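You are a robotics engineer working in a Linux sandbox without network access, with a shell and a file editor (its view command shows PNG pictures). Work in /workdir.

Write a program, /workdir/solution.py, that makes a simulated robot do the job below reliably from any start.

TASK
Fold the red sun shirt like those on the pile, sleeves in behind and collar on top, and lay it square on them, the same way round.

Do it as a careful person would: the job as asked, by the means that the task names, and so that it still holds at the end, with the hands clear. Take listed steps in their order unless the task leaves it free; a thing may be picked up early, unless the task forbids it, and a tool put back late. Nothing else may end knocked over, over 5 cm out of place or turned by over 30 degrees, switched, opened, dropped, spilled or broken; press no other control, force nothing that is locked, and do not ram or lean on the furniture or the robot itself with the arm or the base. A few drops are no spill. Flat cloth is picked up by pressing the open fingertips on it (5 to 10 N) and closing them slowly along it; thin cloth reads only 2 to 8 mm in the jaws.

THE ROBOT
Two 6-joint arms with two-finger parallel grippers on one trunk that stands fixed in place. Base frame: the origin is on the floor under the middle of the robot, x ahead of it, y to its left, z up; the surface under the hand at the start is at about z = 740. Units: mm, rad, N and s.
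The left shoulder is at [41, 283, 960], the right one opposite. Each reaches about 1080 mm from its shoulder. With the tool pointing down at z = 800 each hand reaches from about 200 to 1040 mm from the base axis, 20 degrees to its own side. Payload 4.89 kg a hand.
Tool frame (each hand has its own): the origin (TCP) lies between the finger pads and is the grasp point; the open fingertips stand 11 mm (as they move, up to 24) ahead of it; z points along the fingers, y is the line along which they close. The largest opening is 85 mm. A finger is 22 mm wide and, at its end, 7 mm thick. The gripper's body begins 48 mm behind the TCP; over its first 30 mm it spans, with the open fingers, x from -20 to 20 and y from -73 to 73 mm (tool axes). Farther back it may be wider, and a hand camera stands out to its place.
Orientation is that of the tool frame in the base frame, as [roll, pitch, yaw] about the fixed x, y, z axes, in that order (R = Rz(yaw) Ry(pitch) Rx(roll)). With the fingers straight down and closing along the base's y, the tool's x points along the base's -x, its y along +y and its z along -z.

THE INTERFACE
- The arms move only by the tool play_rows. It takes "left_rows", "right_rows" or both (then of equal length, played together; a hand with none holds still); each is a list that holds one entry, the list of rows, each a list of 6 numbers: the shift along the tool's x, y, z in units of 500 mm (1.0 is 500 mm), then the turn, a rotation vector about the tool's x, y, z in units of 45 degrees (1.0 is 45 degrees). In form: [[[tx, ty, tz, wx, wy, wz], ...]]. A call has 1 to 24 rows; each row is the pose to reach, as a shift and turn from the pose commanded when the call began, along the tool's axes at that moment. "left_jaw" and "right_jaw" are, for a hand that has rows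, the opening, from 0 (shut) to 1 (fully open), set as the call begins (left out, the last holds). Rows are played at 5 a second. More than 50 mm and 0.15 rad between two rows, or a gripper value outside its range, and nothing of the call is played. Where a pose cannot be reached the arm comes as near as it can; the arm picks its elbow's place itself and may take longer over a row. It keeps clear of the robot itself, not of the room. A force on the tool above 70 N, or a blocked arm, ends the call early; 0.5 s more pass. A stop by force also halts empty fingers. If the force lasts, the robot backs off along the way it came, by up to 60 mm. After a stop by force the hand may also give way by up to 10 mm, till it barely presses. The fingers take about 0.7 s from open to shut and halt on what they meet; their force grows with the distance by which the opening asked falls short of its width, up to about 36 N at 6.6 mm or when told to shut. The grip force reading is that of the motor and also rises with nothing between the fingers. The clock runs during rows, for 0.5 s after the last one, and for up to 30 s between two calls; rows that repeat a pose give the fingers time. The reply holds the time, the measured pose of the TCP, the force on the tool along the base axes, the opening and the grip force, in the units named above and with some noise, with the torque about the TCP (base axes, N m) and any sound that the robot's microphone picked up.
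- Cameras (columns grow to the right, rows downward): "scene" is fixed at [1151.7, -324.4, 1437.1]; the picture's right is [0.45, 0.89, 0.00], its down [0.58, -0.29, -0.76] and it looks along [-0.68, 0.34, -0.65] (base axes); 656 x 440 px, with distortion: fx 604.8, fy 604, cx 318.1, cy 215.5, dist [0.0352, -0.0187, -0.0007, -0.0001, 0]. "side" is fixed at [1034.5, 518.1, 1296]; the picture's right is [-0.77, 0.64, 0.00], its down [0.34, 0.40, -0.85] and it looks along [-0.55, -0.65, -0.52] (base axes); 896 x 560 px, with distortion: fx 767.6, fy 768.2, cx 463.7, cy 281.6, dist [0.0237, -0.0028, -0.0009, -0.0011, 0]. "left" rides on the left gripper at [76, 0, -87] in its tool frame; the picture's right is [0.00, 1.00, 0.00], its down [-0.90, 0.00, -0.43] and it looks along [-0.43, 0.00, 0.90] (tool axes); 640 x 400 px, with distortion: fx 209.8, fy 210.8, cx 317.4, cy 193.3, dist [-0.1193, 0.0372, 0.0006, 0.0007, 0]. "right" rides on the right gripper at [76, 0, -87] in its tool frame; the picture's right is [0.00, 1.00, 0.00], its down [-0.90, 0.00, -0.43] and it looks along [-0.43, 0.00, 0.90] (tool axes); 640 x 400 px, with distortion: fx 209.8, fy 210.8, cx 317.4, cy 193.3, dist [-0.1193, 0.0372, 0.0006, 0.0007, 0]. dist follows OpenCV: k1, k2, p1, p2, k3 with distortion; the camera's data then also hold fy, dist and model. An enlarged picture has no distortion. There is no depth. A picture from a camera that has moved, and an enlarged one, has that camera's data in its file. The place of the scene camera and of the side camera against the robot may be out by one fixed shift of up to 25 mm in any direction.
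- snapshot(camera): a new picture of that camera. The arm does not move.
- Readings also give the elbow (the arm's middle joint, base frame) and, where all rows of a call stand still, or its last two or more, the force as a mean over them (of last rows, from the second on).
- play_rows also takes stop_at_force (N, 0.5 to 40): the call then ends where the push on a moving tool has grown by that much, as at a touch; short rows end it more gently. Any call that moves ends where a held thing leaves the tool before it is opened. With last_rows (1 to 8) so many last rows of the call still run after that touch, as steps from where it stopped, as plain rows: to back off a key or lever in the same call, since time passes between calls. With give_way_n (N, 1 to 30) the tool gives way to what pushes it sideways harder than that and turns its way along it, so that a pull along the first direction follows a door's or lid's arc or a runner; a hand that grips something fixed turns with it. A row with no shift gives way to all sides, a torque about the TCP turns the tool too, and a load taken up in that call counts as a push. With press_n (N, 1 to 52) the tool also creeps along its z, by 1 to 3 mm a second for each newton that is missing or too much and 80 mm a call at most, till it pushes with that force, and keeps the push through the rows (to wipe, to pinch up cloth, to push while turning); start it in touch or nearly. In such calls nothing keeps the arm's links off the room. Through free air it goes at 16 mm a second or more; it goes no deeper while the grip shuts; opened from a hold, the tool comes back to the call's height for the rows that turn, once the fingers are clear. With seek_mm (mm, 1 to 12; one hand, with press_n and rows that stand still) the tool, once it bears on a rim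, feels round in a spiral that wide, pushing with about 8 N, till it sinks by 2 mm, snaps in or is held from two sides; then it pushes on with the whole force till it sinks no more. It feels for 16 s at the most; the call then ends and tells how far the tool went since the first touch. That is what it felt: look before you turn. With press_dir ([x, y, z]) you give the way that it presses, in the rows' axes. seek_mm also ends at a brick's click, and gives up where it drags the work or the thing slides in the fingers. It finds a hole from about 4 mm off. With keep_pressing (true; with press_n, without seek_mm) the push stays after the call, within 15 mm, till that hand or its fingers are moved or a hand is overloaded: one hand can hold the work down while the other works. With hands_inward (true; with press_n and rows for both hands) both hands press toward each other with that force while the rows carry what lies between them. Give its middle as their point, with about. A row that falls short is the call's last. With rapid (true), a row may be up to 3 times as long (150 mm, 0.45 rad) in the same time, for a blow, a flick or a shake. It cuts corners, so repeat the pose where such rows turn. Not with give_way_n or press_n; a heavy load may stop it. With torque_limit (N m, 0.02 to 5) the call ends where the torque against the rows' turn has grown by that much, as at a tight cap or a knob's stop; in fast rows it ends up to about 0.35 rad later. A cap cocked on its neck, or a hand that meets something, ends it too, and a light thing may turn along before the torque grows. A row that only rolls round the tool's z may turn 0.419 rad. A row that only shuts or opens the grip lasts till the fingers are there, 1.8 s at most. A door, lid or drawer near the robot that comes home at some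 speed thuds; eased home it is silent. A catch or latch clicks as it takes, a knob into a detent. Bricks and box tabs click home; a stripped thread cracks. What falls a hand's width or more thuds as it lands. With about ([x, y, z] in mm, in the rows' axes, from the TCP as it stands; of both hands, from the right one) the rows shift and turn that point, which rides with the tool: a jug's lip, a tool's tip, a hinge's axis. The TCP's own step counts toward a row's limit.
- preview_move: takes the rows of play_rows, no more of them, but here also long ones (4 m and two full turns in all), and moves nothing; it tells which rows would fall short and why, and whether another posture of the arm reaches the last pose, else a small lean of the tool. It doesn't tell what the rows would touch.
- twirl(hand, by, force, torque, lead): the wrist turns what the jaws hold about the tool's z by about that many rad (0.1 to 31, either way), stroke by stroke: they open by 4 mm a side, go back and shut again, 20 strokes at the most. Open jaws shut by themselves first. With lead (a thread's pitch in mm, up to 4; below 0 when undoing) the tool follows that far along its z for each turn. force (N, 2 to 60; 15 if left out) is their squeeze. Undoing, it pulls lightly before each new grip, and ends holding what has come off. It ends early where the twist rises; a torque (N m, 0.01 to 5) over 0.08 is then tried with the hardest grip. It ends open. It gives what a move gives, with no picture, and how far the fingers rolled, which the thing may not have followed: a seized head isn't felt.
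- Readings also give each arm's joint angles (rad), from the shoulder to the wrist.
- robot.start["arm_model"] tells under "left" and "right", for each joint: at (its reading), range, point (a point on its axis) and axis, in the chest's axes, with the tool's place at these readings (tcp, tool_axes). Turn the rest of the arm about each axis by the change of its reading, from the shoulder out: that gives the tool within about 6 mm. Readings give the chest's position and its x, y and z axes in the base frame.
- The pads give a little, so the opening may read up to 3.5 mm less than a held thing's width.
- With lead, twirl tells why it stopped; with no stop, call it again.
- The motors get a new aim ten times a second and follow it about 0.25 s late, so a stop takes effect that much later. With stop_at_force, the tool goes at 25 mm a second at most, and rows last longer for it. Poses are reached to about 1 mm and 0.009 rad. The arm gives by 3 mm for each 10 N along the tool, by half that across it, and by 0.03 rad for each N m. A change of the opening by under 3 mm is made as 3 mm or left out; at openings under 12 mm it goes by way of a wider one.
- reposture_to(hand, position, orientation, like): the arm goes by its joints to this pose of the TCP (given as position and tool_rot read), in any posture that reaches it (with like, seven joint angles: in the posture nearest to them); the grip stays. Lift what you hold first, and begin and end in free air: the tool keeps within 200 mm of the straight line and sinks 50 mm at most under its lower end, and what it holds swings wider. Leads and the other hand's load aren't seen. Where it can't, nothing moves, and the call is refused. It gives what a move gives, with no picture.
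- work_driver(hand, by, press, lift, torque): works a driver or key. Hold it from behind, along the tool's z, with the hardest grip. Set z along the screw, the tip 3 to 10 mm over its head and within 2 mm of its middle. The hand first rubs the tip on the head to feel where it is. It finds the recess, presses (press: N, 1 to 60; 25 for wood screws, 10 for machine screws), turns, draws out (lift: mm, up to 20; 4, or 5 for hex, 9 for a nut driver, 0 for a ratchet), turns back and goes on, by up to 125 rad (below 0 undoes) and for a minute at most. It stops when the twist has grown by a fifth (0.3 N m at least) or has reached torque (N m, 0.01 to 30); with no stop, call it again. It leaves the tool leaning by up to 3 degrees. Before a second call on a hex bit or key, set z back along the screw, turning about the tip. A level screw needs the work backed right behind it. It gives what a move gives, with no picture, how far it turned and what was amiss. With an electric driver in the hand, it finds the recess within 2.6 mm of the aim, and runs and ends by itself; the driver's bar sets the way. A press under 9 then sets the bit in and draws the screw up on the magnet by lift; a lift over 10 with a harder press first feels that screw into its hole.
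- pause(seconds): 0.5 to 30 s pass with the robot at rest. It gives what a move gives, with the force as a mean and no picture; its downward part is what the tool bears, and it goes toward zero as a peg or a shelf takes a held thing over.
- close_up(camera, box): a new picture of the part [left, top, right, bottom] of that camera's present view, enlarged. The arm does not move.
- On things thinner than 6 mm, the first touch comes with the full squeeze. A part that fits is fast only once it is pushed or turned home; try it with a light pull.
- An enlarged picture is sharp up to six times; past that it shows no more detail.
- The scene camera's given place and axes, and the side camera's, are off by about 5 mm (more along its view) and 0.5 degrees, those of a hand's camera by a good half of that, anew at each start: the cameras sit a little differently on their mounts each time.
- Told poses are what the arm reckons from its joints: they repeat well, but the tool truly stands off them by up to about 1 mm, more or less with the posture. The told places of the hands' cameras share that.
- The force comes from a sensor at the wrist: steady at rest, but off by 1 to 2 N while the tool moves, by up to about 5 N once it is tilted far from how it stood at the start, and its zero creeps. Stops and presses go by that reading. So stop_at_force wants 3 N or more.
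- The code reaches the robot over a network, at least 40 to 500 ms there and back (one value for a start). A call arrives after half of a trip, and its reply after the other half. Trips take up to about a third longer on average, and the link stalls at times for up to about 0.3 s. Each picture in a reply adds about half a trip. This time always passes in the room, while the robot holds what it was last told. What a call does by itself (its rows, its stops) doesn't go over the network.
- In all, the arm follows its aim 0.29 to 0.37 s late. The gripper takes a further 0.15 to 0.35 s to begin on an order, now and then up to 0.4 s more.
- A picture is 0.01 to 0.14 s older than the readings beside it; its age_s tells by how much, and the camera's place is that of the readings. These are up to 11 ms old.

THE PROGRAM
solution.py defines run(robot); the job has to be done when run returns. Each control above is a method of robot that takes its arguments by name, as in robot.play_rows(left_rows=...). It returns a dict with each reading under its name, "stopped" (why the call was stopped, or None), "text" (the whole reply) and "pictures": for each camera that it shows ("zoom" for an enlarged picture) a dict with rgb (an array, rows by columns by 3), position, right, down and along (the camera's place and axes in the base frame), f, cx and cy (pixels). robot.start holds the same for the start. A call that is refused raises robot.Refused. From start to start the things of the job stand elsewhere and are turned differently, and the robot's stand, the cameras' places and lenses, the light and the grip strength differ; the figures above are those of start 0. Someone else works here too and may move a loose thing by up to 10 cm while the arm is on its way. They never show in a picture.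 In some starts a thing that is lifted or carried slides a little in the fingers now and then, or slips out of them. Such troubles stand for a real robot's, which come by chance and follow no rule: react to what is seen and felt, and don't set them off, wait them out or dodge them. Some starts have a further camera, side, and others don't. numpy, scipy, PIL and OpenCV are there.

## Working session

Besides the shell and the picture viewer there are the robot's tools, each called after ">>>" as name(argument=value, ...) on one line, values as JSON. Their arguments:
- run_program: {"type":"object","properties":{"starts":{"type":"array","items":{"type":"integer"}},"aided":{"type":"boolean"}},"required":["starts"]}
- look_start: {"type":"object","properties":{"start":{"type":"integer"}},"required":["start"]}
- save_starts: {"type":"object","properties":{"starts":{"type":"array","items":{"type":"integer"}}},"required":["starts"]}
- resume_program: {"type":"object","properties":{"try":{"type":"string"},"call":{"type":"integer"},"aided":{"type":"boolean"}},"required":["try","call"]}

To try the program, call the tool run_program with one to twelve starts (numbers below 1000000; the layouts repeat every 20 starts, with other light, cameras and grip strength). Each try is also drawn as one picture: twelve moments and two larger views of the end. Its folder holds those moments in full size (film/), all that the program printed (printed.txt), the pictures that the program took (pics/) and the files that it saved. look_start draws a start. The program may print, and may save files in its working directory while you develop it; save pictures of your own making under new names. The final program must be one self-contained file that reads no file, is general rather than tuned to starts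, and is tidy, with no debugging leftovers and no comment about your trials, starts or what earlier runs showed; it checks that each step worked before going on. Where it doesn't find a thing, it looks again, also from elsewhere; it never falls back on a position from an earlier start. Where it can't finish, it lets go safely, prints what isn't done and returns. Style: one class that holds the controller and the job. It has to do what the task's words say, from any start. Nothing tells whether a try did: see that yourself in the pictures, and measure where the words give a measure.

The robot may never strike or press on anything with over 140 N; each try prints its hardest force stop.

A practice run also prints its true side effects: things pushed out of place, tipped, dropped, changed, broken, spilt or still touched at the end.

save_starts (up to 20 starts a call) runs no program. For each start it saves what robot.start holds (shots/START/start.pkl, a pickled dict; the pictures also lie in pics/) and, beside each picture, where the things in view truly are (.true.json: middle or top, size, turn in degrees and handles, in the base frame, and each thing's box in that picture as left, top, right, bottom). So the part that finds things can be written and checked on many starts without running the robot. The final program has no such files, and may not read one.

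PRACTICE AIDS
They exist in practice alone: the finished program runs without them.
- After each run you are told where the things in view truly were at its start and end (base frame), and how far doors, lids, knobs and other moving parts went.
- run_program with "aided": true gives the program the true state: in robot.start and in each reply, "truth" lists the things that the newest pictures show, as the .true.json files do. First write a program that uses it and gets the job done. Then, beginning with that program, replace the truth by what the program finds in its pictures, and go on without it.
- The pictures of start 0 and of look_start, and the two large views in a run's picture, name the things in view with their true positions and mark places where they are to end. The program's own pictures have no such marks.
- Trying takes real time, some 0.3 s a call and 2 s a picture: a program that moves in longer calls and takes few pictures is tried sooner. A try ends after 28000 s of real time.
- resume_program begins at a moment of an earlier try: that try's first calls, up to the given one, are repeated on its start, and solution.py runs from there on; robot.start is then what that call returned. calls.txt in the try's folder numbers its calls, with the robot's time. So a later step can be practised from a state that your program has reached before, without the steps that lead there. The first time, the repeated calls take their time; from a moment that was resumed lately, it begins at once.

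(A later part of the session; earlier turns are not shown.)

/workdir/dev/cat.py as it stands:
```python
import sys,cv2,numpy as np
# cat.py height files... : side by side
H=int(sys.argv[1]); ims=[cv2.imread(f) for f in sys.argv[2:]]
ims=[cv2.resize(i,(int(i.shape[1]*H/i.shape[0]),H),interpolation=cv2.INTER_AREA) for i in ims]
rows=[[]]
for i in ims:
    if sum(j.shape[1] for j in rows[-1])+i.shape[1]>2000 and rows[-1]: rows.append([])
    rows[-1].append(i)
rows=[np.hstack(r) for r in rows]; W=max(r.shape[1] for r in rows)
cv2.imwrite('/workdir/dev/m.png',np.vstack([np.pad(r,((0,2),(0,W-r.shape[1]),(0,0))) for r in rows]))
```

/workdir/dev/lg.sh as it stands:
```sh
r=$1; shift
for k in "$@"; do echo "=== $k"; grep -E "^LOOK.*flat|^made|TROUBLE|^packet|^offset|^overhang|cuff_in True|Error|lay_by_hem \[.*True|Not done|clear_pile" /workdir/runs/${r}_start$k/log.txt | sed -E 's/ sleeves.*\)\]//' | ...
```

>>> run_program(starts=[305,306,307,310,312,313,314,319,300,302,311,318])

```text
start 305: the program ran to its end; ended at 318 s after 151 calls; force stops 0; side effects: none; picture: runs/044_start305/film.png
truly, at the start (base frame, mm): red sun shirt middle [822.0, 9.0, 766.0], its own corners (two of the hem, then the upper outer ends) [[840.0, 1.0, 741.0], [806.0, 60.0, 741.0], [784.0, 96.0, 745.0], [888.0, -64.0, 741.0]], the middle of its top edge [822.0, 124.0, 741.0], 24% lying open; folded sun shirt middle [857.0, -288.0, 771.0], turned -102.0 degrees
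truly, at the end (base frame, mm): red sun shirt middle [849.0, -281.0, 796.0], its own corners (two of the hem, then the upper outer ends) [[956.0, -265.0, 788.0], [939.0, -341.0, 784.0], [889.0, -246.0, 804.0], [860.0, -255.0, 793.0]], the middle of its top edge [953.0, -305.0, 789.0], 25% lying open; folded sun shirt middle [856.0, -285.0, 771.0], turned -101.0 degrees; folded sun shirt middle [858.0, -298.0, 750.0], turned -104.0 degrees

start 306: the program ran to its end; ended at 326 s after 151 calls; force stops 0; side effects: none; picture: runs/044_start306/film.png
truly, at the start (base frame, mm): red sun shirt middle [822.0, 9.0, 766.0], its own corners (two of the hem, then the upper outer ends) [[840.0, 1.0, 741.0], [806.0, 60.0, 741.0], [784.0, 96.0, 745.0], [888.0, -64.0, 741.0]], the middle of its top edge [822.0, 124.0, 741.0], 24% lying open
truly, at the end (base frame, mm): red sun shirt middle [858.0, -295.0, 797.0], its own corners (two of the hem, then the upper outer ends) [[950.0, -238.0, 795.0], [954.0, -304.0, 791.0], [903.0, -304.0, 792.0], [880.0, -287.0, 786.0]], the middle of its top edge [958.0, -277.0, 795.0], 25% lying open; folded sun shirt middle [861.0, -295.0, 771.0], turned -82.0 degrees; folded sun shirt middle [869.0, -298.0, 750.0], turned -85.0 degrees

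start 307: the program ran to its end; ended at 376 s after 166 calls; force stops 0; side effects: none; picture: runs/044_start307/film.png
truly, at the start (base frame, mm): red sun shirt middle [822.0, 9.0, 766.0], its own corners (two of the hem, then the upper outer ends) [[840.0, 1.0, 741.0], [806.0, 60.0, 741.0], [784.0, 96.0, 745.0], [888.0, -64.0, 741.0]], the middle of its top edge [822.0, 124.0, 741.0], 24% lying open; folded sun shirt middle [822.0, -335.0, 771.0], turned -102.0 degrees; folded sun shirt middle [830.0, -348.0, 750.0], turned -105.0 degrees
truly, at the end (base frame, mm): red sun shirt middle [820.0, -329.0, 799.0], its own corners (two of the hem, then the upper outer ends) [[925.0, -306.0, 789.0], [918.0, -364.0, 791.0], [820.0, -319.0, 808.0], [839.0, -300.0, 793.0]], the middle of its top edge [919.0, -356.0, 796.0], 25% lying open; folded sun shirt middle [825.0, -333.0, 771.0], turned -100.0 degrees; folded sun shirt middle [828.0, -346.0, 750.0], turned -103.0 degrees

start 310: the program ran to its end; ended at 373 s after 170 calls; force stops 0; side effects: none; picture: runs/044_start310/film.png
truly, at the start (base frame, mm): red sun shirt middle [822.0, 9.0, 766.0], its own corners (two of the hem, then the upper outer ends) [[840.0, 1.0, 741.0], [806.0, 60.0, 741.0], [784.0, 96.0, 745.0], [888.0, -64.0, 741.0]], the middle of its top edge [822.0, 124.0, 741.0], 24% lying open
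truly, at the end (base frame, mm): red sun shirt middle [907.0, -265.0, 797.0], its own corners (two of the hem, then the upper outer ends) [[1013.0, -241.0, 788.0], [1002.0, -302.0, 787.0], [933.0, -236.0, 817.0], [955.0, -212.0, 808.0]], the middle of its top edge [1009.0, -276.0, 800.0], 24% lying open; folded sun shirt middle [909.0, -268.0, 771.0], turned -96.0 degrees; folded sun shirt middle [909.0, -282.0, 750.0], turned -98.0 degrees

start 312: the program ran to its end; ended at 400 s after 182 calls; force stops 0; side effects: none; picture: runs/044_start312/film.png
truly, at the start (base frame, mm): red sun shirt middle [822.0, 9.0, 766.0], its own corners (two of the hem, then the upper outer ends) [[840.0, 1.0, 741.0], [806.0, 60.0, 741.0], [784.0, 96.0, 745.0], [888.0, -64.0, 741.0]], the middle of its top edge [822.0, 124.0, 741.0], 24% lying open; folded sun shirt middle [856.0, -261.0, 771.0], turned -115.0 degrees; folded sun shirt middle [860.0, -268.0, 750.0], turned -117.0 degrees
truly, at the end (base frame, mm): red sun shirt middle [847.0, -256.0, 796.0], its own corners (two of the hem, then the upper outer ends) [[954.0, -274.0, 787.0], [923.0, -319.0, 788.0], [841.0, -298.0, 792.0], [900.0, -226.0, 791.0]], the middle of its top edge [944.0, -300.0, 797.0], 25% lying open; folded sun shirt middle [856.0, -258.0, 771.0], turned -112.0 degrees; folded sun shirt middle [855.0, -263.0, 750.0], turned -115.0 degrees

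start 313: the program ran to its end; ended at 301 s after 130 calls; force stops 0; side effects: none; picture: runs/044_start313/film.png
truly, at the start (base frame, mm): red sun shirt middle [822.0, 9.0, 766.0], its own corners (two of the hem, then the upper outer ends) [[840.0, 1.0, 741.0], [806.0, 60.0, 741.0], [784.0, 96.0, 745.0], [888.0, -64.0, 741.0]], the middle of its top edge [822.0, 124.0, 741.0], 24% lying open; folded sun shirt middle [908.0, -233.0, 771.0], turned -74.0 degrees; folded sun shirt middle [921.0, -232.0, 750.0], turned -76.0 degrees
truly, at the end (base frame, mm): red sun shirt middle [890.0, -240.0, 797.0], its own corners (two of the hem, then the upper outer ends) [[985.0, -181.0, 789.0], [1002.0, -239.0, 787.0], [897.0, -269.0, 811.0], [924.0, -232.0, 793.0]], the middle of its top edge [984.0, -201.0, 802.0], 24% lying open; folded sun shirt middle [908.0, -233.0, 771.0], turned -74.0 degrees; folded sun shirt middle [921.0, -232.0, 750.0], turned -76.0 degrees

start 314: the program ran to its end; ended at 378 s after 145 calls; force stops 0; side effects: none; picture: runs/044_start314/film.png
truly, at the start (base frame, mm): red sun shirt middle [822.0, 9.0, 766.0], its own corners (two of the hem, then the upper outer ends) [[840.0, 1.0, 741.0], [806.0, 60.0, 741.0], [784.0, 96.0, 745.0], [888.0, -64.0, 741.0]], the middle of its top edge [822.0, 124.0, 741.0], 24% lying open; folded sun shirt middle [804.0, -246.0, 771.0], turned -78.0 degrees; folded sun shirt middle [818.0, -245.0, 750.0], turned -80.0 degrees
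truly, at the end (base frame, mm): red sun shirt middle [797.0, -245.0, 797.0], its own corners (two of the hem, then the upper outer ends) [[893.0, -174.0, 790.0], [892.0, -242.0, 784.0], [835.0, -296.0, 799.0], [823.0, -251.0, 794.0]], the middle of its top edge [898.0, -225.0, 797.0], 25% lying open; folded sun shirt middle [804.0, -246.0, 771.0], turned -78.0 degrees; folded sun shirt middle [818.0, -245.0, 750.0], turned -80.0 degrees

start 319: the program ran to its end; ended at 1149 s after 479 calls; force stops 0; side effects: none; picture: runs/044_start319/film.png
truly, at the start (base frame, mm): red sun shirt middle [822.0, 9.0, 766.0], its own corners (two of the hem, then the upper outer ends) [[840.0, 1.0, 741.0], [806.0, 60.0, 741.0], [784.0, 96.0, 745.0], [888.0, -64.0, 741.0]], the middle of its top edge [822.0, 124.0, 741.0], 24% lying open; folded sun shirt middle [893.0, -248.0, 771.0], turned -122.0 degrees; folded sun shirt middle [896.0, -256.0, 750.0], turned -124.0 degrees
truly, at the end (base frame, mm): red sun shirt middle [889.0, -236.0, 797.0], its own corners (two of the hem, then the upper outer ends) [[998.0, -267.0, 789.0], [950.0, -318.0, 787.0], [879.0, -263.0, 795.0], [887.0, -282.0, 790.0]], the middle of its top edge [990.0, -282.0, 790.0], 25% lying open; folded sun shirt middle [899.0, -242.0, 771.0], turned -119.0 degrees; folded sun shirt middle [888.0, -239.0, 750.0], turned -122.0 degrees

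start 300: the program ran to its end; ended at 356 s after 156 calls; force stops 0; side effects: none; picture: runs/044_start300/film.png
truly, at the start (base frame, mm): red sun shirt middle [822.0, 9.0, 766.0], its own corners (two of the hem, then the upper outer ends) [[840.0, 1.0, 741.0], [806.0, 60.0, 741.0], [784.0, 96.0, 745.0], [888.0, -64.0, 741.0]], the middle of its top edge [822.0, 124.0, 741.0], 24% lying open; folded sun shirt middle [832.0, -353.0, 771.0], turned -72.0 degrees; folded sun shirt middle [845.0, -353.0, 750.0], turned -74.0 degrees
truly, at the end (base frame, mm): red sun shirt middle [820.0, -352.0, 796.0], its own corners (two of the hem, then the upper outer ends) [[911.0, -292.0, 784.0], [918.0, -335.0, 788.0], [875.0, -391.0, 799.0], [851.0, -401.0, 790.0]], the middle of its top edge [915.0, -301.0, 800.0], 25% lying open; folded sun shirt middle [832.0, -353.0, 771.0], turned -72.0 degrees; folded sun shirt middle [845.0, -353.0, 750.0], turned -74.0 degrees

start 302: the program ran to its end; ended at 362 s after 151 calls; force stops 0; side effects: none; picture: runs/044_start302/film.png
truly, at the start (base frame, mm): red sun shirt middle [822.0, 9.0, 766.0], its own corners (two of the hem, then the upper outer ends) [[840.0, 1.0, 741.0], [806.0, 60.0, 741.0], [784.0, 96.0, 745.0], [888.0, -64.0, 741.0]], the middle of its top edge [822.0, 124.0, 741.0], 24% lying open; folded sun shirt middle [881.0, -309.0, 771.0], turned -121.0 degrees; folded sun shirt middle [884.0, -316.0, 750.0], turned -124.0 degrees
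truly, at the end (base frame, mm): red sun shirt middle [886.0, -308.0, 796.0], its own corners (two of the hem, then the upper outer ends) [[995.0, -320.0, 785.0], [955.0, -378.0, 787.0], [917.0, -301.0, 799.0], [887.0, -338.0, 790.0]], the middle of its top edge [973.0, -357.0, 797.0], 26% lying open; folded sun shirt middle [885.0, -306.0, 771.0], turned -120.0 degrees; folded sun shirt middle [878.0, -308.0, 750.0], turned -122.0 degrees

start 311: the program ran to its end; ended at 601 s after 233 calls; force stops 0; side effects: none; picture: runs/044_start311/film.png
truly, at the start (base frame, mm): red sun shirt middle [822.0, 9.0, 766.0], its own corners (two of the hem, then the upper outer ends) [[840.0, 1.0, 741.0], [806.0, 60.0, 741.0], [784.0, 96.0, 745.0], [888.0, -64.0, 741.0]], the middle of its top edge [822.0, 124.0, 741.0], 24% lying open; folded sun shirt middle [846.0, -310.0, 771.0], turned -64.0 degrees; folded sun shirt middle [859.0, -315.0, 750.0], turned -67.0 degrees
truly, at the end (base frame, mm): red sun shirt middle [845.0, -311.0, 797.0], its own corners (two of the hem, then the upper outer ends) [[922.0, -235.0, 784.0], [936.0, -289.0, 790.0], [897.0, -338.0, 792.0], [851.0, -329.0, 795.0]], the middle of its top edge [937.0, -258.0, 792.0], 26% lying open; folded sun shirt middle [846.0, -310.0, 771.0], turned -64.0 degrees; folded sun shirt middle [859.0, -315.0, 750.0], turned -67.0 degrees

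start 318: the program ran to its end; ended at 691 s after 299 calls; force stops 0; side effects: none; picture: runs/044_start318/film.png
truly, at the start (base frame, mm): red sun shirt middle [822.0, 9.0, 766.0], its own corners (two of the hem, then the upper outer ends) [[840.0, 1.0, 741.0], [806.0, 60.0, 741.0], [784.0, 96.0, 745.0], [888.0, -64.0, 741.0]], the middle of its top edge [822.0, 124.0, 741.0], 24% lying open; folded sun shirt middle [839.0, -335.0, 771.0], turned -108.0 degrees; folded sun shirt middle [846.0, -344.0, 750.0], turned -111.0 degrees
truly, at the end (base frame, mm): red sun shirt middle [857.0, -336.0, 799.0], its own corners (two of the hem, then the upper outer ends) [[957.0, -322.0, 783.0], [927.0, -387.0, 784.0], [891.0, -374.0, 807.0], [873.0, -367.0, 790.0]], the middle of its top edge [952.0, -362.0, 791.0], 25% lying open; folded sun shirt middle [847.0, -334.0, 771.0], turned -106.0 degrees; folded sun shirt middle [845.0, -342.0, 750.0], turned -109.0 degrees
```

```bash
cd /workdir; cp -r src src_044; bash dev/lg.sh 044 305 306 307 310 312 313 314 319 300 302 311 318 | grep -v "^made" | grep -vE "^LOOK.*(None|strip|pair)" | sed -E 's/\.0//g; s/ call [0-9]+//' | uniq | cut -c1-100
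```

```text
=== 305
LOOK 4 t 126.6 hem / flat 0.85 [884, 340] 84 hem 10 -95
packet 226 190 [740. 130.] 88.1 0.92
overhang [[-4, 0, -20], [8, 0, -21]]
packet 227 190 [740. 131.] 88 0.91
offset [ 3. -6.] -3
overhang [[-1, 0, -10], [8, -0, -9]]
overhang [[-1, 2, -11], [8, 2, -8]]
=== 306
LOOK 4 t 125.3 hem / flat 0.88 [896, 339] 85 hem 0.99 -95
packet 233 198 [745. 131.] 93 0.91
overhang [[-4, -0, -18], [8, -0, -19]]
packet 233 198 [745. 131.] 93.2 0.91
offset [ 6. -5.] -0.9
overhang [[-0, -0, 0], [8, 0, -7]]
overhang [[-0, 1, 1], [9, 1, -6]]
=== 307
LOOK 5 t 169.9 hem / flat 0.84 [895, 349] 83 hem 0.99 -96
packet 241 195 [743. 145.] 89.5 0.84
overhang [[-4, 0, -19], [9, -0, -20]]
packet 243 194 [743. 145.] 89.4 0.84
offset [  5. -12.] -4
overhang [[-1, -0, -10], [9, -0, -8]]
overhang [[-1, 2, -9], [9, 1, -7]]
=== 310
LOOK 5 t 180.7 hem / flat 0.73 [874, 340] 85 hem 0.99 -94
packet 228 183 [731. 138.] 88.1 0.92
overhang [[-5, -0, -20], [9, -0, -20]]
packet 229 183 [730. 138.] 88 0.92
offset [5. 2.] -3
overhang [[-3, -0, -6], [9, -0, -9]]
overhang [[-3, 7, -5], [7, 6, -9]]
=== 312
LOOK 4 t 119.3 hem / flat 0.66 [899, 334] 80 hem 10 -96
LOOK 6 t 205.5 hem / flat 0.84 [859, 344] 86 hem 0.98 -95
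packet 238 193 [741. 134.] 88.5 0.88
overhang [[-5, -0, -17], [9, -0, -19]]
packet 237 193 [741. 135.] 88.3 0.88
offset [-3. -4.] -2.7
overhang [[-5, -0, -8], [9, 1, -3]]
overhang [[-4, 1, -6], [10, 1, -3]]
=== 313
LOOK 4 t 127.1 hem / flat 0.81 [881, 368] 83 hem 10 -95
packet 238 174 [747. 168.] 91.8 0.92
overhang [[-4, 0, -19], [9, 1, -21]]
packet 238 175 [747. 167.] 91.8 0.91
offset [-9. -1.] 1.2
overhang [[-4, 4, -15], [8, 6, -15]]
=== 314
LOOK 5 t 184.3 hem / flat 0.84 [883, 351] 85 hem 0.98 -96
packet 241 186 [746. 144.] 86.9 0.89
overhang [[-5, -0, -17], [9, -0, -18]]
packet 241 187 [746. 145.] 86.7 0.88
offset [1. 1.] -1.7
overhang [[-0, -0, -1], [9, -0, -7]]
=== 319
LOOK 5 t 165.6 hem / flat 0.87 [880, 356] 85 hem 10 -96
packet 225 184 [739. 144.] 88.8 0.92
overhang [[-5, -0, -19], [10, 0, -21]]
packet 227 185 [738. 144.] 88.5 0.91
offset [18.  6.] -2.3
TROUBLE it does not lie square on the pile
  > clear_pile []
LOOK 13 t 505.7 hem / flat -1.10 [940, 279] 77 hem 0.99 -97
LOOK 15 t 588.9 hem / flat -03 [875, 322] 84 hem 0.99 -95
LOOK 17 t 677.7 hem / flat 04 [838, 316] 91 hem 10 -92
LOOK 19 t 766.8 hem / flat 03 [859, 312] 85 hem 0.89 -97
LOOK 21 t 854.2 hem / flat 0.60 [870, 338] 86 hem 10 -96
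LOOK 23 t 939.8 hem / flat 0.87 [868, 360] 88 hem 10 -93
packet 229 187 [755. 154.] 89.5 0.91
overhang [[-5, 3, -18], [10, 4, -20]]
packet 229 187 [755. 154.] 89.4 0.91
offset [4. 7.] -0.4
overhang [[-2, 3, -12], [10, 4, -8]]
overhang [[-2, 12, -12], [7, 11, -9]]
=== 300
LOOK 6 t 185.2 hem / flat 0.88 [866, 340] 86 hem 10 -97
packet 232 181 [749. 136.] 89.3 0.92
overhang [[-5, -0, -18], [9, -0, -19]]
packet 232 181 [749. 136.] 89.5 0.92
offset [1. 9.] 2.6
overhang [[5, -0, -6], [9, -0, 5]]
=== 302
LOOK 4 t 134.8 hem / flat 0.87 [877, 343] 86 hem 0.99 -94
packet 235 189 [744. 140.] 92.9 0.91
overhang [[-4, -0, -19], [9, -0, -19]]
packet 235 190 [744. 140.] 92.8 0.9
offset [ 4. -0.] -3.3
overhang [[-3, 0, -4], [9, -0, -4]]
overhang [[-2, 10, -3], [8, 9, -3]]
=== 311
LOOK 7 t 241.6 hem / flat 0.66 [853, 327] 88 hem 10 -96
LOOK 9 t 331.2 hem / flat 0.69 [854, 330] 89 hem 10 -94
LOOK 11 t 423.2 hem / flat 0.80 [863, 338] 88 hem 0.99 -95
packet 234 187 [745. 127.] 91.3 0.92
overhang [[-4, 1, -21], [9, 0, -22]]
packet 235 187 [745. 127.] 91.2 0.92
offset [9. 5.] 1.9
overhang [[-2, 0, -0], [9, 0, -7]]
=== 318
TROUBLE the cloth slipped from the fingers
LOOK 11 t 371.1 hem sun/letters flat 03 [895, 336] 83 hem 10 -96
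  > lay_by_hem [-95.7, True, True]
LOOK 12 t 411.8 hem / flat 0.45 [890, 285] 85 hem 0.82 -99
LOOK 14 t 490.8 hem / flat 0.84 [886, 339] 85 hem 0.99 -97
packet 234 187 [751. 130.] 89.4 0.89
overhang [[-4, 1, -18], [9, -0, -18]]
packet 235 187 [751. 131.] 89.2 0.89
offset [14. -2.] -2.1
overhang [[-3, 1, 2], [8, -0, 8]]
overhang [[-3, 8, 2], [7, 6, 8]]
```

```bash
cd /workdir; python3 dev/cat.py 380 $(for k in 305 306 307 310 312 313 314 319 300 302 311 318; do ls runs/044_start$k/s*over.png | tail -1; done)
```

```text
(no output)
```

View /workdir/dev/m.png

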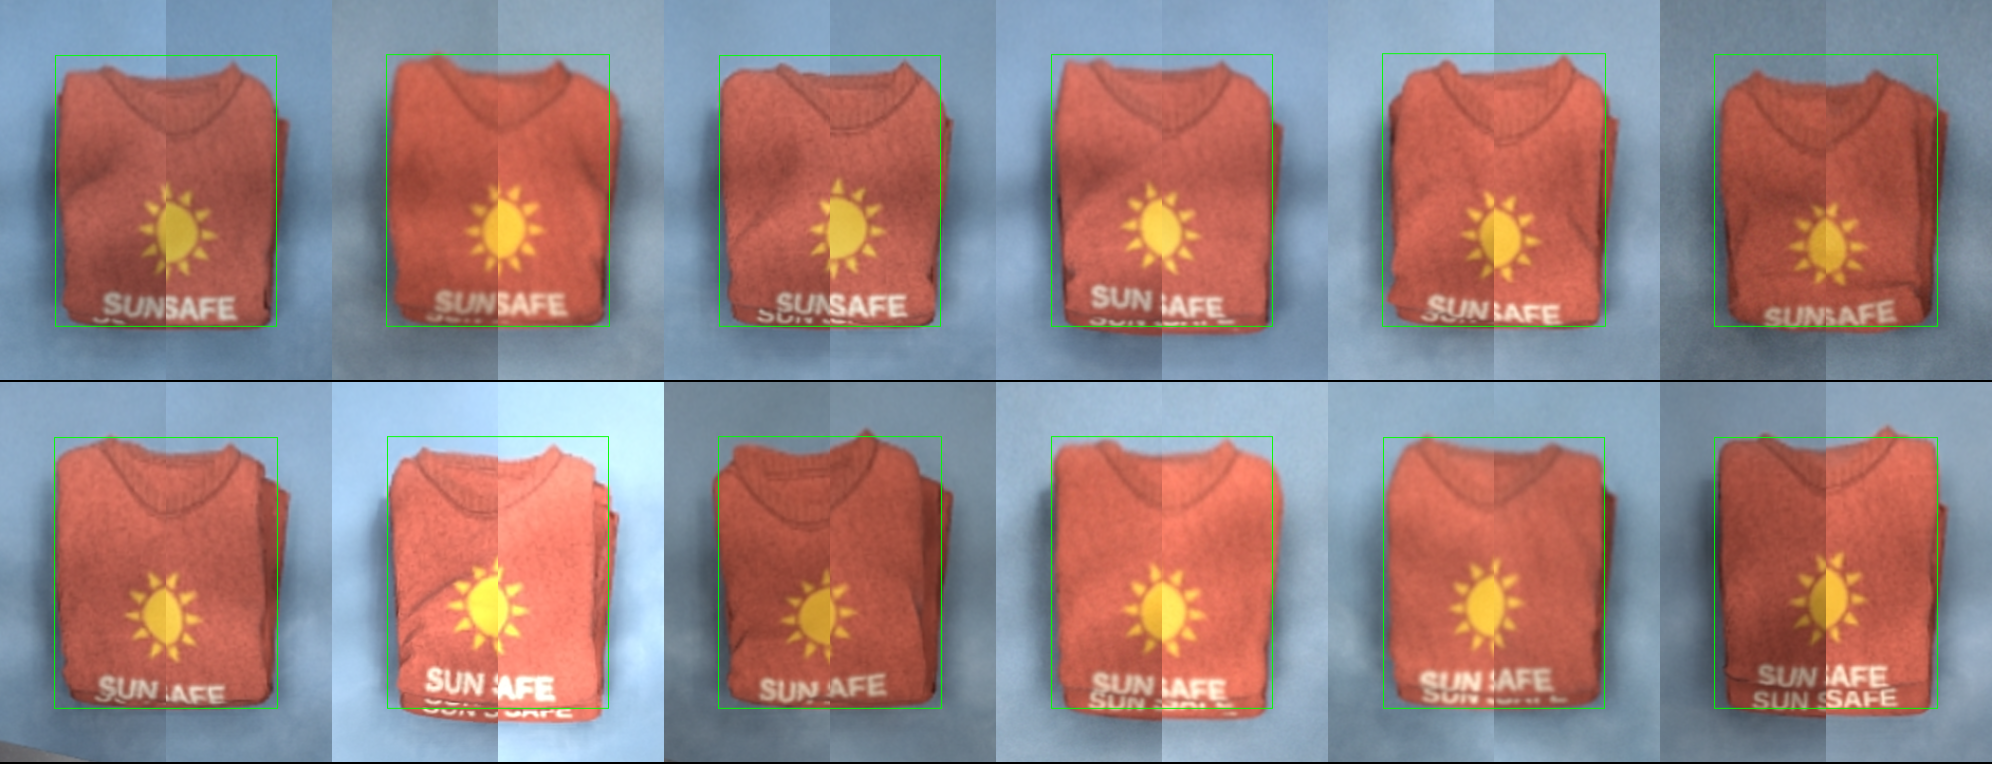

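```bash
cd /workdir; ls runs/044_start319/*.png | tr '\n' ' ' | sed 's#runs/044_start319/##g'; python3 dev/cat.py 235 runs/044_start319/{12,13,14,15,16,17,18,19,20,21,22,23}_*.png runs/044_start311/{07,09,11}_*.png runs/044_start318/12_*.png; grep -B6 -A3 TROUBLE runs/044_start318/log.txt | cut -c1-160
```

```text
01_None.png 02_strip.png 03_pair.png 04_pair.png 05_hem.png 06_fold.png 07_fold.png 08_packet.png 09_packet.png 10_strip.png 11_strip.png 12_pair.png 13_hem.png 14_pair.png 15_hem.png 16_pair.png 17_hem.png 18_pair.png 19_hem.png 20_pair.png 21_hem.png 22_pair.png 23_hem.png 24_fold.png 25_fold.png 26_packet.png 27_packet.png film.png s01_over.png s02_hang.png s03_over.png s04_hang.png s05_over.png s06_over.png     play 73 3 {'stop_at_force': 4} t 156.4 L [677, 359, 7] yaw34 lean0 e11 w26.1  real 11
    play 74 2 {'press_n': 6} t 162.4 L [677, 358, 7] yaw34 lean0 e1 w8.2  real 41
    play 75 3 {'stop_at_force': 4} t 164.4 R [913, 29, 6] yaw34 lean15 e10 w26.5  real 14
    play 76 2 {'press_n': 6} t 167.0 R [914, 28, 6] yaw34 lean15 e1 w1.6  real 23
    play 77 14  t 170.6 L [812, 287, 455] yaw-5 lean10 e2 w3.1 R [772, -96, 450] yaw-5 lean10 e7 w0.8  real 26
    play 78 7 {'stop_at_force': 3} t 172.6 L [813, 322, 455] yaw-5 lean10 e47 w3.1 R [773, -132, 455] yaw-5 lean10 e47 w0.0  real 18
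TROUBLE the cloth slipped from the fingers
    play 79 8  t 175.0 R [760, -330, 250] yaw0 lean0 e0 w0.0  real 16
    play 80 24  t 180.8 L [829, 222, 227] yaw-5 lean2 e1 w3.1  real 36
    play 81 8  t 183.1 L [830, 470, 18] yaw-5 lean0 e1 w3.1  real 16
```

View /workdir/dev/m.png

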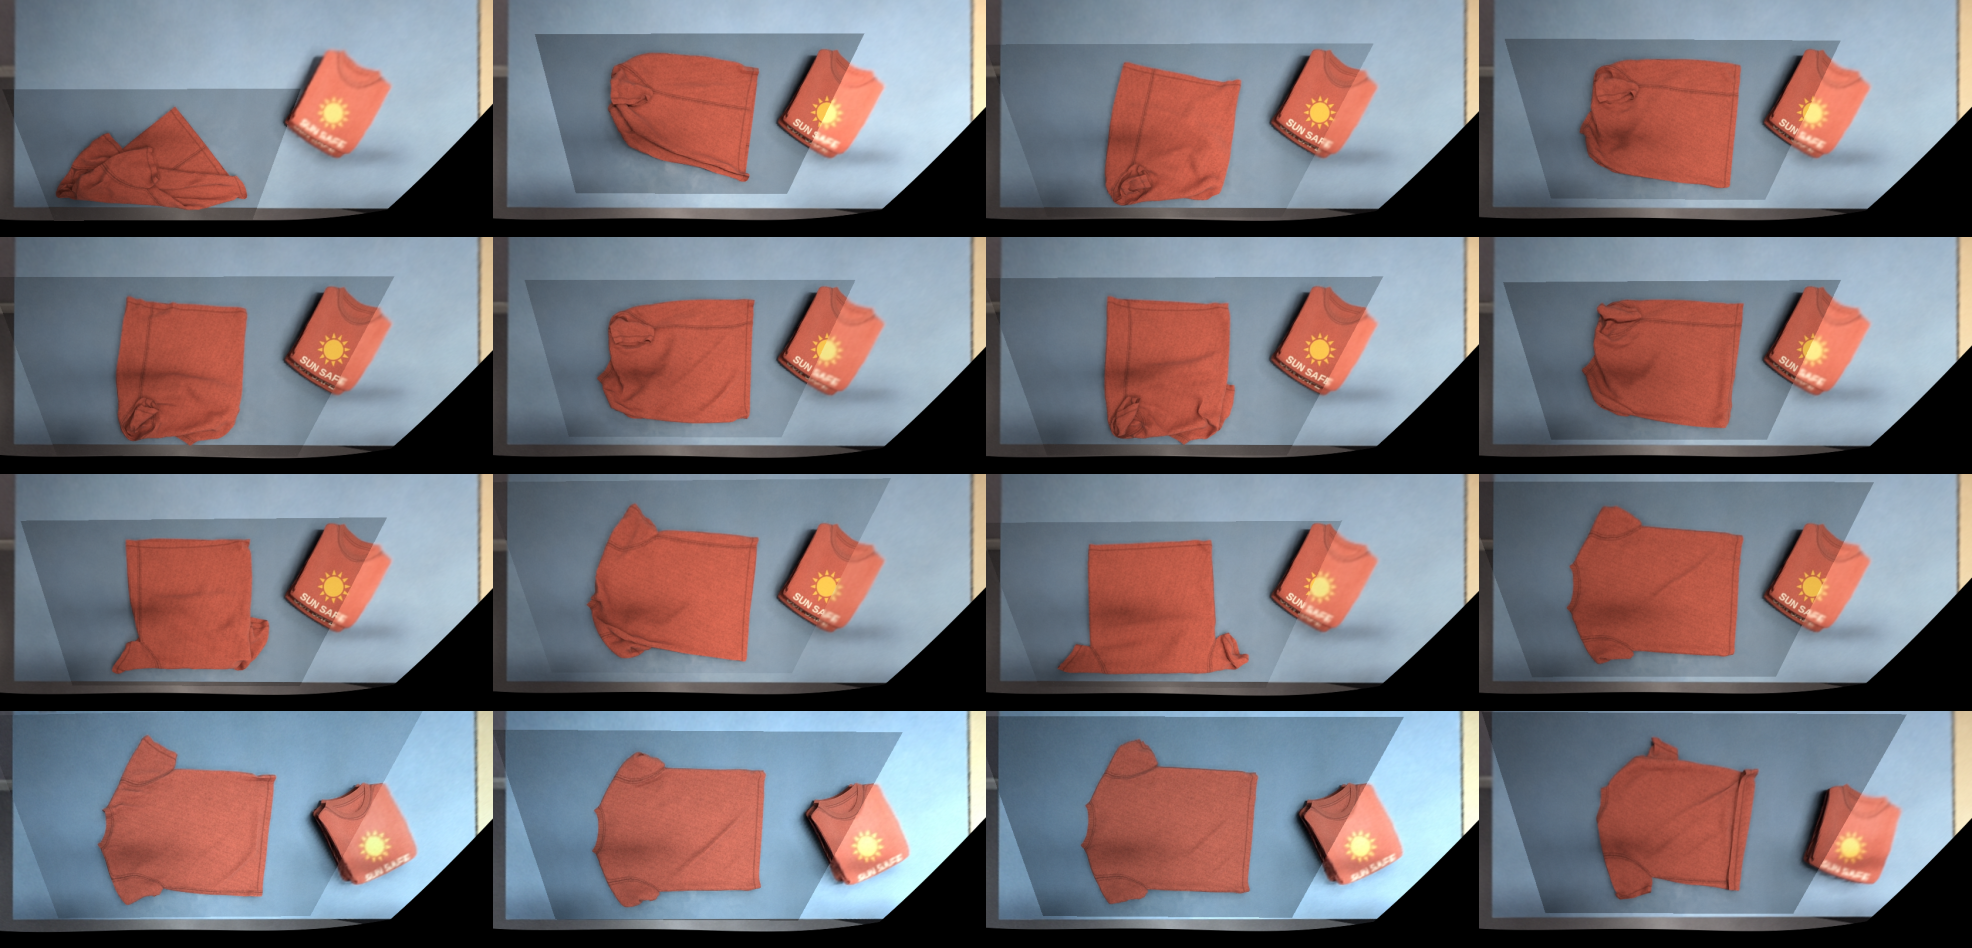

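```bash
cd /workdir && cat build.sh && wc -l src/*.py && cat src/a_head.py
```

```text
cd /workdir/src
cat a_head.py b_vision.py c_job.py > core.py
if [ "$1" = dev ]; then cat core.py z_dev.py > ../solution.py; else grep -v "  # dev$" core.py > ../solution.py; fi
if [ -n "$2" ]; then sed -i "s#^RESUME = None#RESUME = '/workdir/runs/$2'#" ../solution.py; fi
python3 -m py_compile ../solution.py && wc -l ../solution.py
   149 src/a_head.py
   293 src/b_vision.py
   842 src/c_job.py
  1284 src/core.py
   180 src/z_dev.py
  2748 total
"""Folds the sun shirt like those on the pile and lays it square on them.

The shirt is opened by its sleeves and then drawn out by its hem, so that it lies flat with its back
up. Its sides are folded in and its hem is folded up to the collar. The packet is lifted by that fold,
turned over and draped onto the pile. A pile that both hands can't reach is slid nearer for this, and
is then pushed back. The hands' cameras tell what came of each step; if one failed, or the shirt does
not end up square on the pile, it is spread out and folded anew.

Lengths are in mm and angles in degrees. On the shirt, u runs from the back of the neck away from the
hem and v runs to the left of that.
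"""
from collections import namedtuple
from contextlib import suppress

import cv2
import numpy as np
from scipy import ndimage
from scipy.spatial.transform import Rotation

HANDS = ('left', 'right')
TABLE_Z = 740.0
FINGERTIP = 23.0
FULL_OPENING = 85.0

Frame = namedtuple('Frame', 'origin angle')
Sight = namedtuple('Sight', 'view mask points depth seams sun letters')
Sleeve = namedtuple('Sleeve', 'score spot other')
Stack = namedtuple('Stack', 'sun height mask')


class Trouble(Exception):
    """A step did not go as planned."""


# ----- geometry -----

DOWN = np.diag([-1.0, 1.0, -1.0])


def unit(vector):
    vector = np.asarray(vector, float)
    return vector / np.maximum(np.linalg.norm(vector, axis=-1, keepdims=True), 1e-9)


def distance(a, b):
    return np.linalg.norm(np.subtract(a, b), axis=-1)


def towards(degrees):
    return np.stack([np.cos(np.radians(degrees)), np.sin(np.radians(degrees))], -1)


def bearing(vector):
    return float(np.degrees(np.arctan2(vector[1], vector[0])))


def wrap(degrees, period=360.0):
    return (degrees + period / 2) % period - period / 2


def at(xy, height):
    """The point that stands so high over the table."""
    return np.array([xy[0], xy[1], TABLE_Z + height])


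def place(frame, uv):
    """Points given in a frame, as points of the table."""
    return frame.origin + np.asarray(uv, float) @ towards([frame.angle, frame.angle + 90])


def local(frame, xy):
    """Points of the table, as points in a frame."""
    return (xy - frame.origin) @ towards([frame.angle, frame.angle + 90]).T


def attitude(yaw, lean=(0, 0)):
    """Tool axes: fingers down, turned by yaw, then leaning along the level vector(s) lean."""
    lean = np.radians(np.asarray(lean, float))
    axis = np.stack([lean[..., 1], -lean[..., 0], np.zeros_like(lean[..., 0])], -1)
    return Rotation.from_rotvec(axis).as_matrix() @ Rotation.from_euler('z', yaw, degrees=True).as_matrix() @ DOWN


def yaw_and_lean(axes):
    """The inverse of attitude."""
    lean = unit(axes[:2, 2]) * np.degrees(np.arccos(np.clip(-axes[2, 2], -1, 1)))
    upright = attitude(0, lean) @ DOWN
    return bearing(-(upright.T @ axes)[:2, 0]), lean


# ----- the arms' reach and clearance -----

EASY, FORBIDDEN = 350.0, 20000.0
RADII = np.array([58, 58, 58, 48, 48, 48, 52, 50, 50, 50, 50, 46, 46, 40, 30, 30, 18, 26], float)
LEANS = np.array([(ahead, aside) for ahead in range(-20, 91, 5) for aside in range(-80, 81, 5)
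                  if np.hypot(ahead, aside) < 45 or np.hypot(ahead, aside) <= 90 and ahead % 10 == aside % 10 == 0])


def arm_geometry(model, chest):
    """The place of an arm's base and the lengths of its links."""
    point, axis = np.array(model['point']) + chest, np.array(model['axis'])
    across = axis[1]
    upper, fore = (np.linalg.norm(np.cross(point[b] - point[a], across)) for a, b in ((1, 3), (3, 4)))
    return dict(base=np.array([*point[0, :2], point[1, 2]]), upper=upper, fore=fore,
                shoulder=(point[1] - point[0]) @ across, offset=(point[5] - point[0]) @ across,
                wrist=abs((point[6] - point[5]) @ axis[5]), hand=abs((model['tcp'] + chest - point[5]) @ axis[6]))


def penalty(excess):
    return FORBIDDEN * np.minimum(excess, 1) + 500 * excess


def posture(arm, tip, axes):
    """For fingertips at tip with each of the tool axes given: the arm's strain, and the arm as a chain of balls."""
    x, y, z = axes[..., 0], axes[..., 1], axes[..., 2]
    tcp = tip - FINGERTIP * z
    centre = tcp - arm['hand'] * z
    out = centre - arm['base']
    pan = np.arctan2(out[:, 1], out[:, 0]) - np.arcsin(arm['offset'] / np.hypot(out[:, 0], out[:, 1]).clip(200))
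    ahead = np.stack([np.cos(pan), np.sin(pan), 0 * pan], -1)
    across = np.stack([-np.sin(pan), np.cos(pan), 0 * pan], -1)
    link = unit(np.cross(z, across))
    knuckle = centre - arm['wrist'] * link
    wrist = knuckle - arm['offset'] * across
    far, high = ((wrist - arm['base']) * ahead).sum(-1), wrist[:, 2] - arm['base'][2]
    span = np.hypot(far, high)
    rise = np.arctan2(high, far) + np.arccos(
        np.clip((span ** 2 + arm['upper'] ** 2 - arm['fore'] ** 2) / (2 * span * arm['upper']), -1, 1))
    elbow = arm['base'] + arm['upper'] * (np.cos(rise)[:, None] * ahead + np.sin(rise)[:, None] * [0, 0, 1])
    inner = elbow + arm['shoulder'] * across
    balls = np.stack([inner - 0.25 * (elbow - arm['base']), inner,
                      *(elbow + share * (wrist - elbow) for share in np.linspace(0, 1, 5)),
                      (wrist + knuckle) / 2, knuckle, *(centre + along * z for along in (0, -25, 60, 120)),
                      tcp - 70 * z, tcp - 50 * z + 45 * y, tcp - 50 * z - 45 * y, tcp, tcp + 76 * x - 87 * z], 1)
    slack = arm['upper'] + arm['fore'] - span
    roll = np.degrees(np.arccos(np.clip(-(x * link).sum(-1), -1, 1)))
    over_table = balls[:, :, 2] - RADII - TABLE_Z
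    excess = (np.maximum(0, 8 - slack) + np.maximum(0, roll - 165)
              + np.maximum(0, 55 - over_table[:, :11].min(1))
              + np.maximum(0, 4 - over_table[:, [11, 12, 13, 14, 15, 17]].min(1))
              + 100 * np.maximum(0, np.abs((z * across).sum(-1)) - 0.85))
    return np.maximum(0, 30 - slack) ** 2 + penalty(excess), balls


def crowding(balls, others):
    """The strain of each chain of balls for coming near the other arm's."""
    gap = (distance(balls[:, :, None], others[None, None]) - RADII[:, None] - RADII).min((1, 2))
    return np.maximum(0, 55 - gap) ** 2 + penalty(np.maximum(0, 22 - gap))
```

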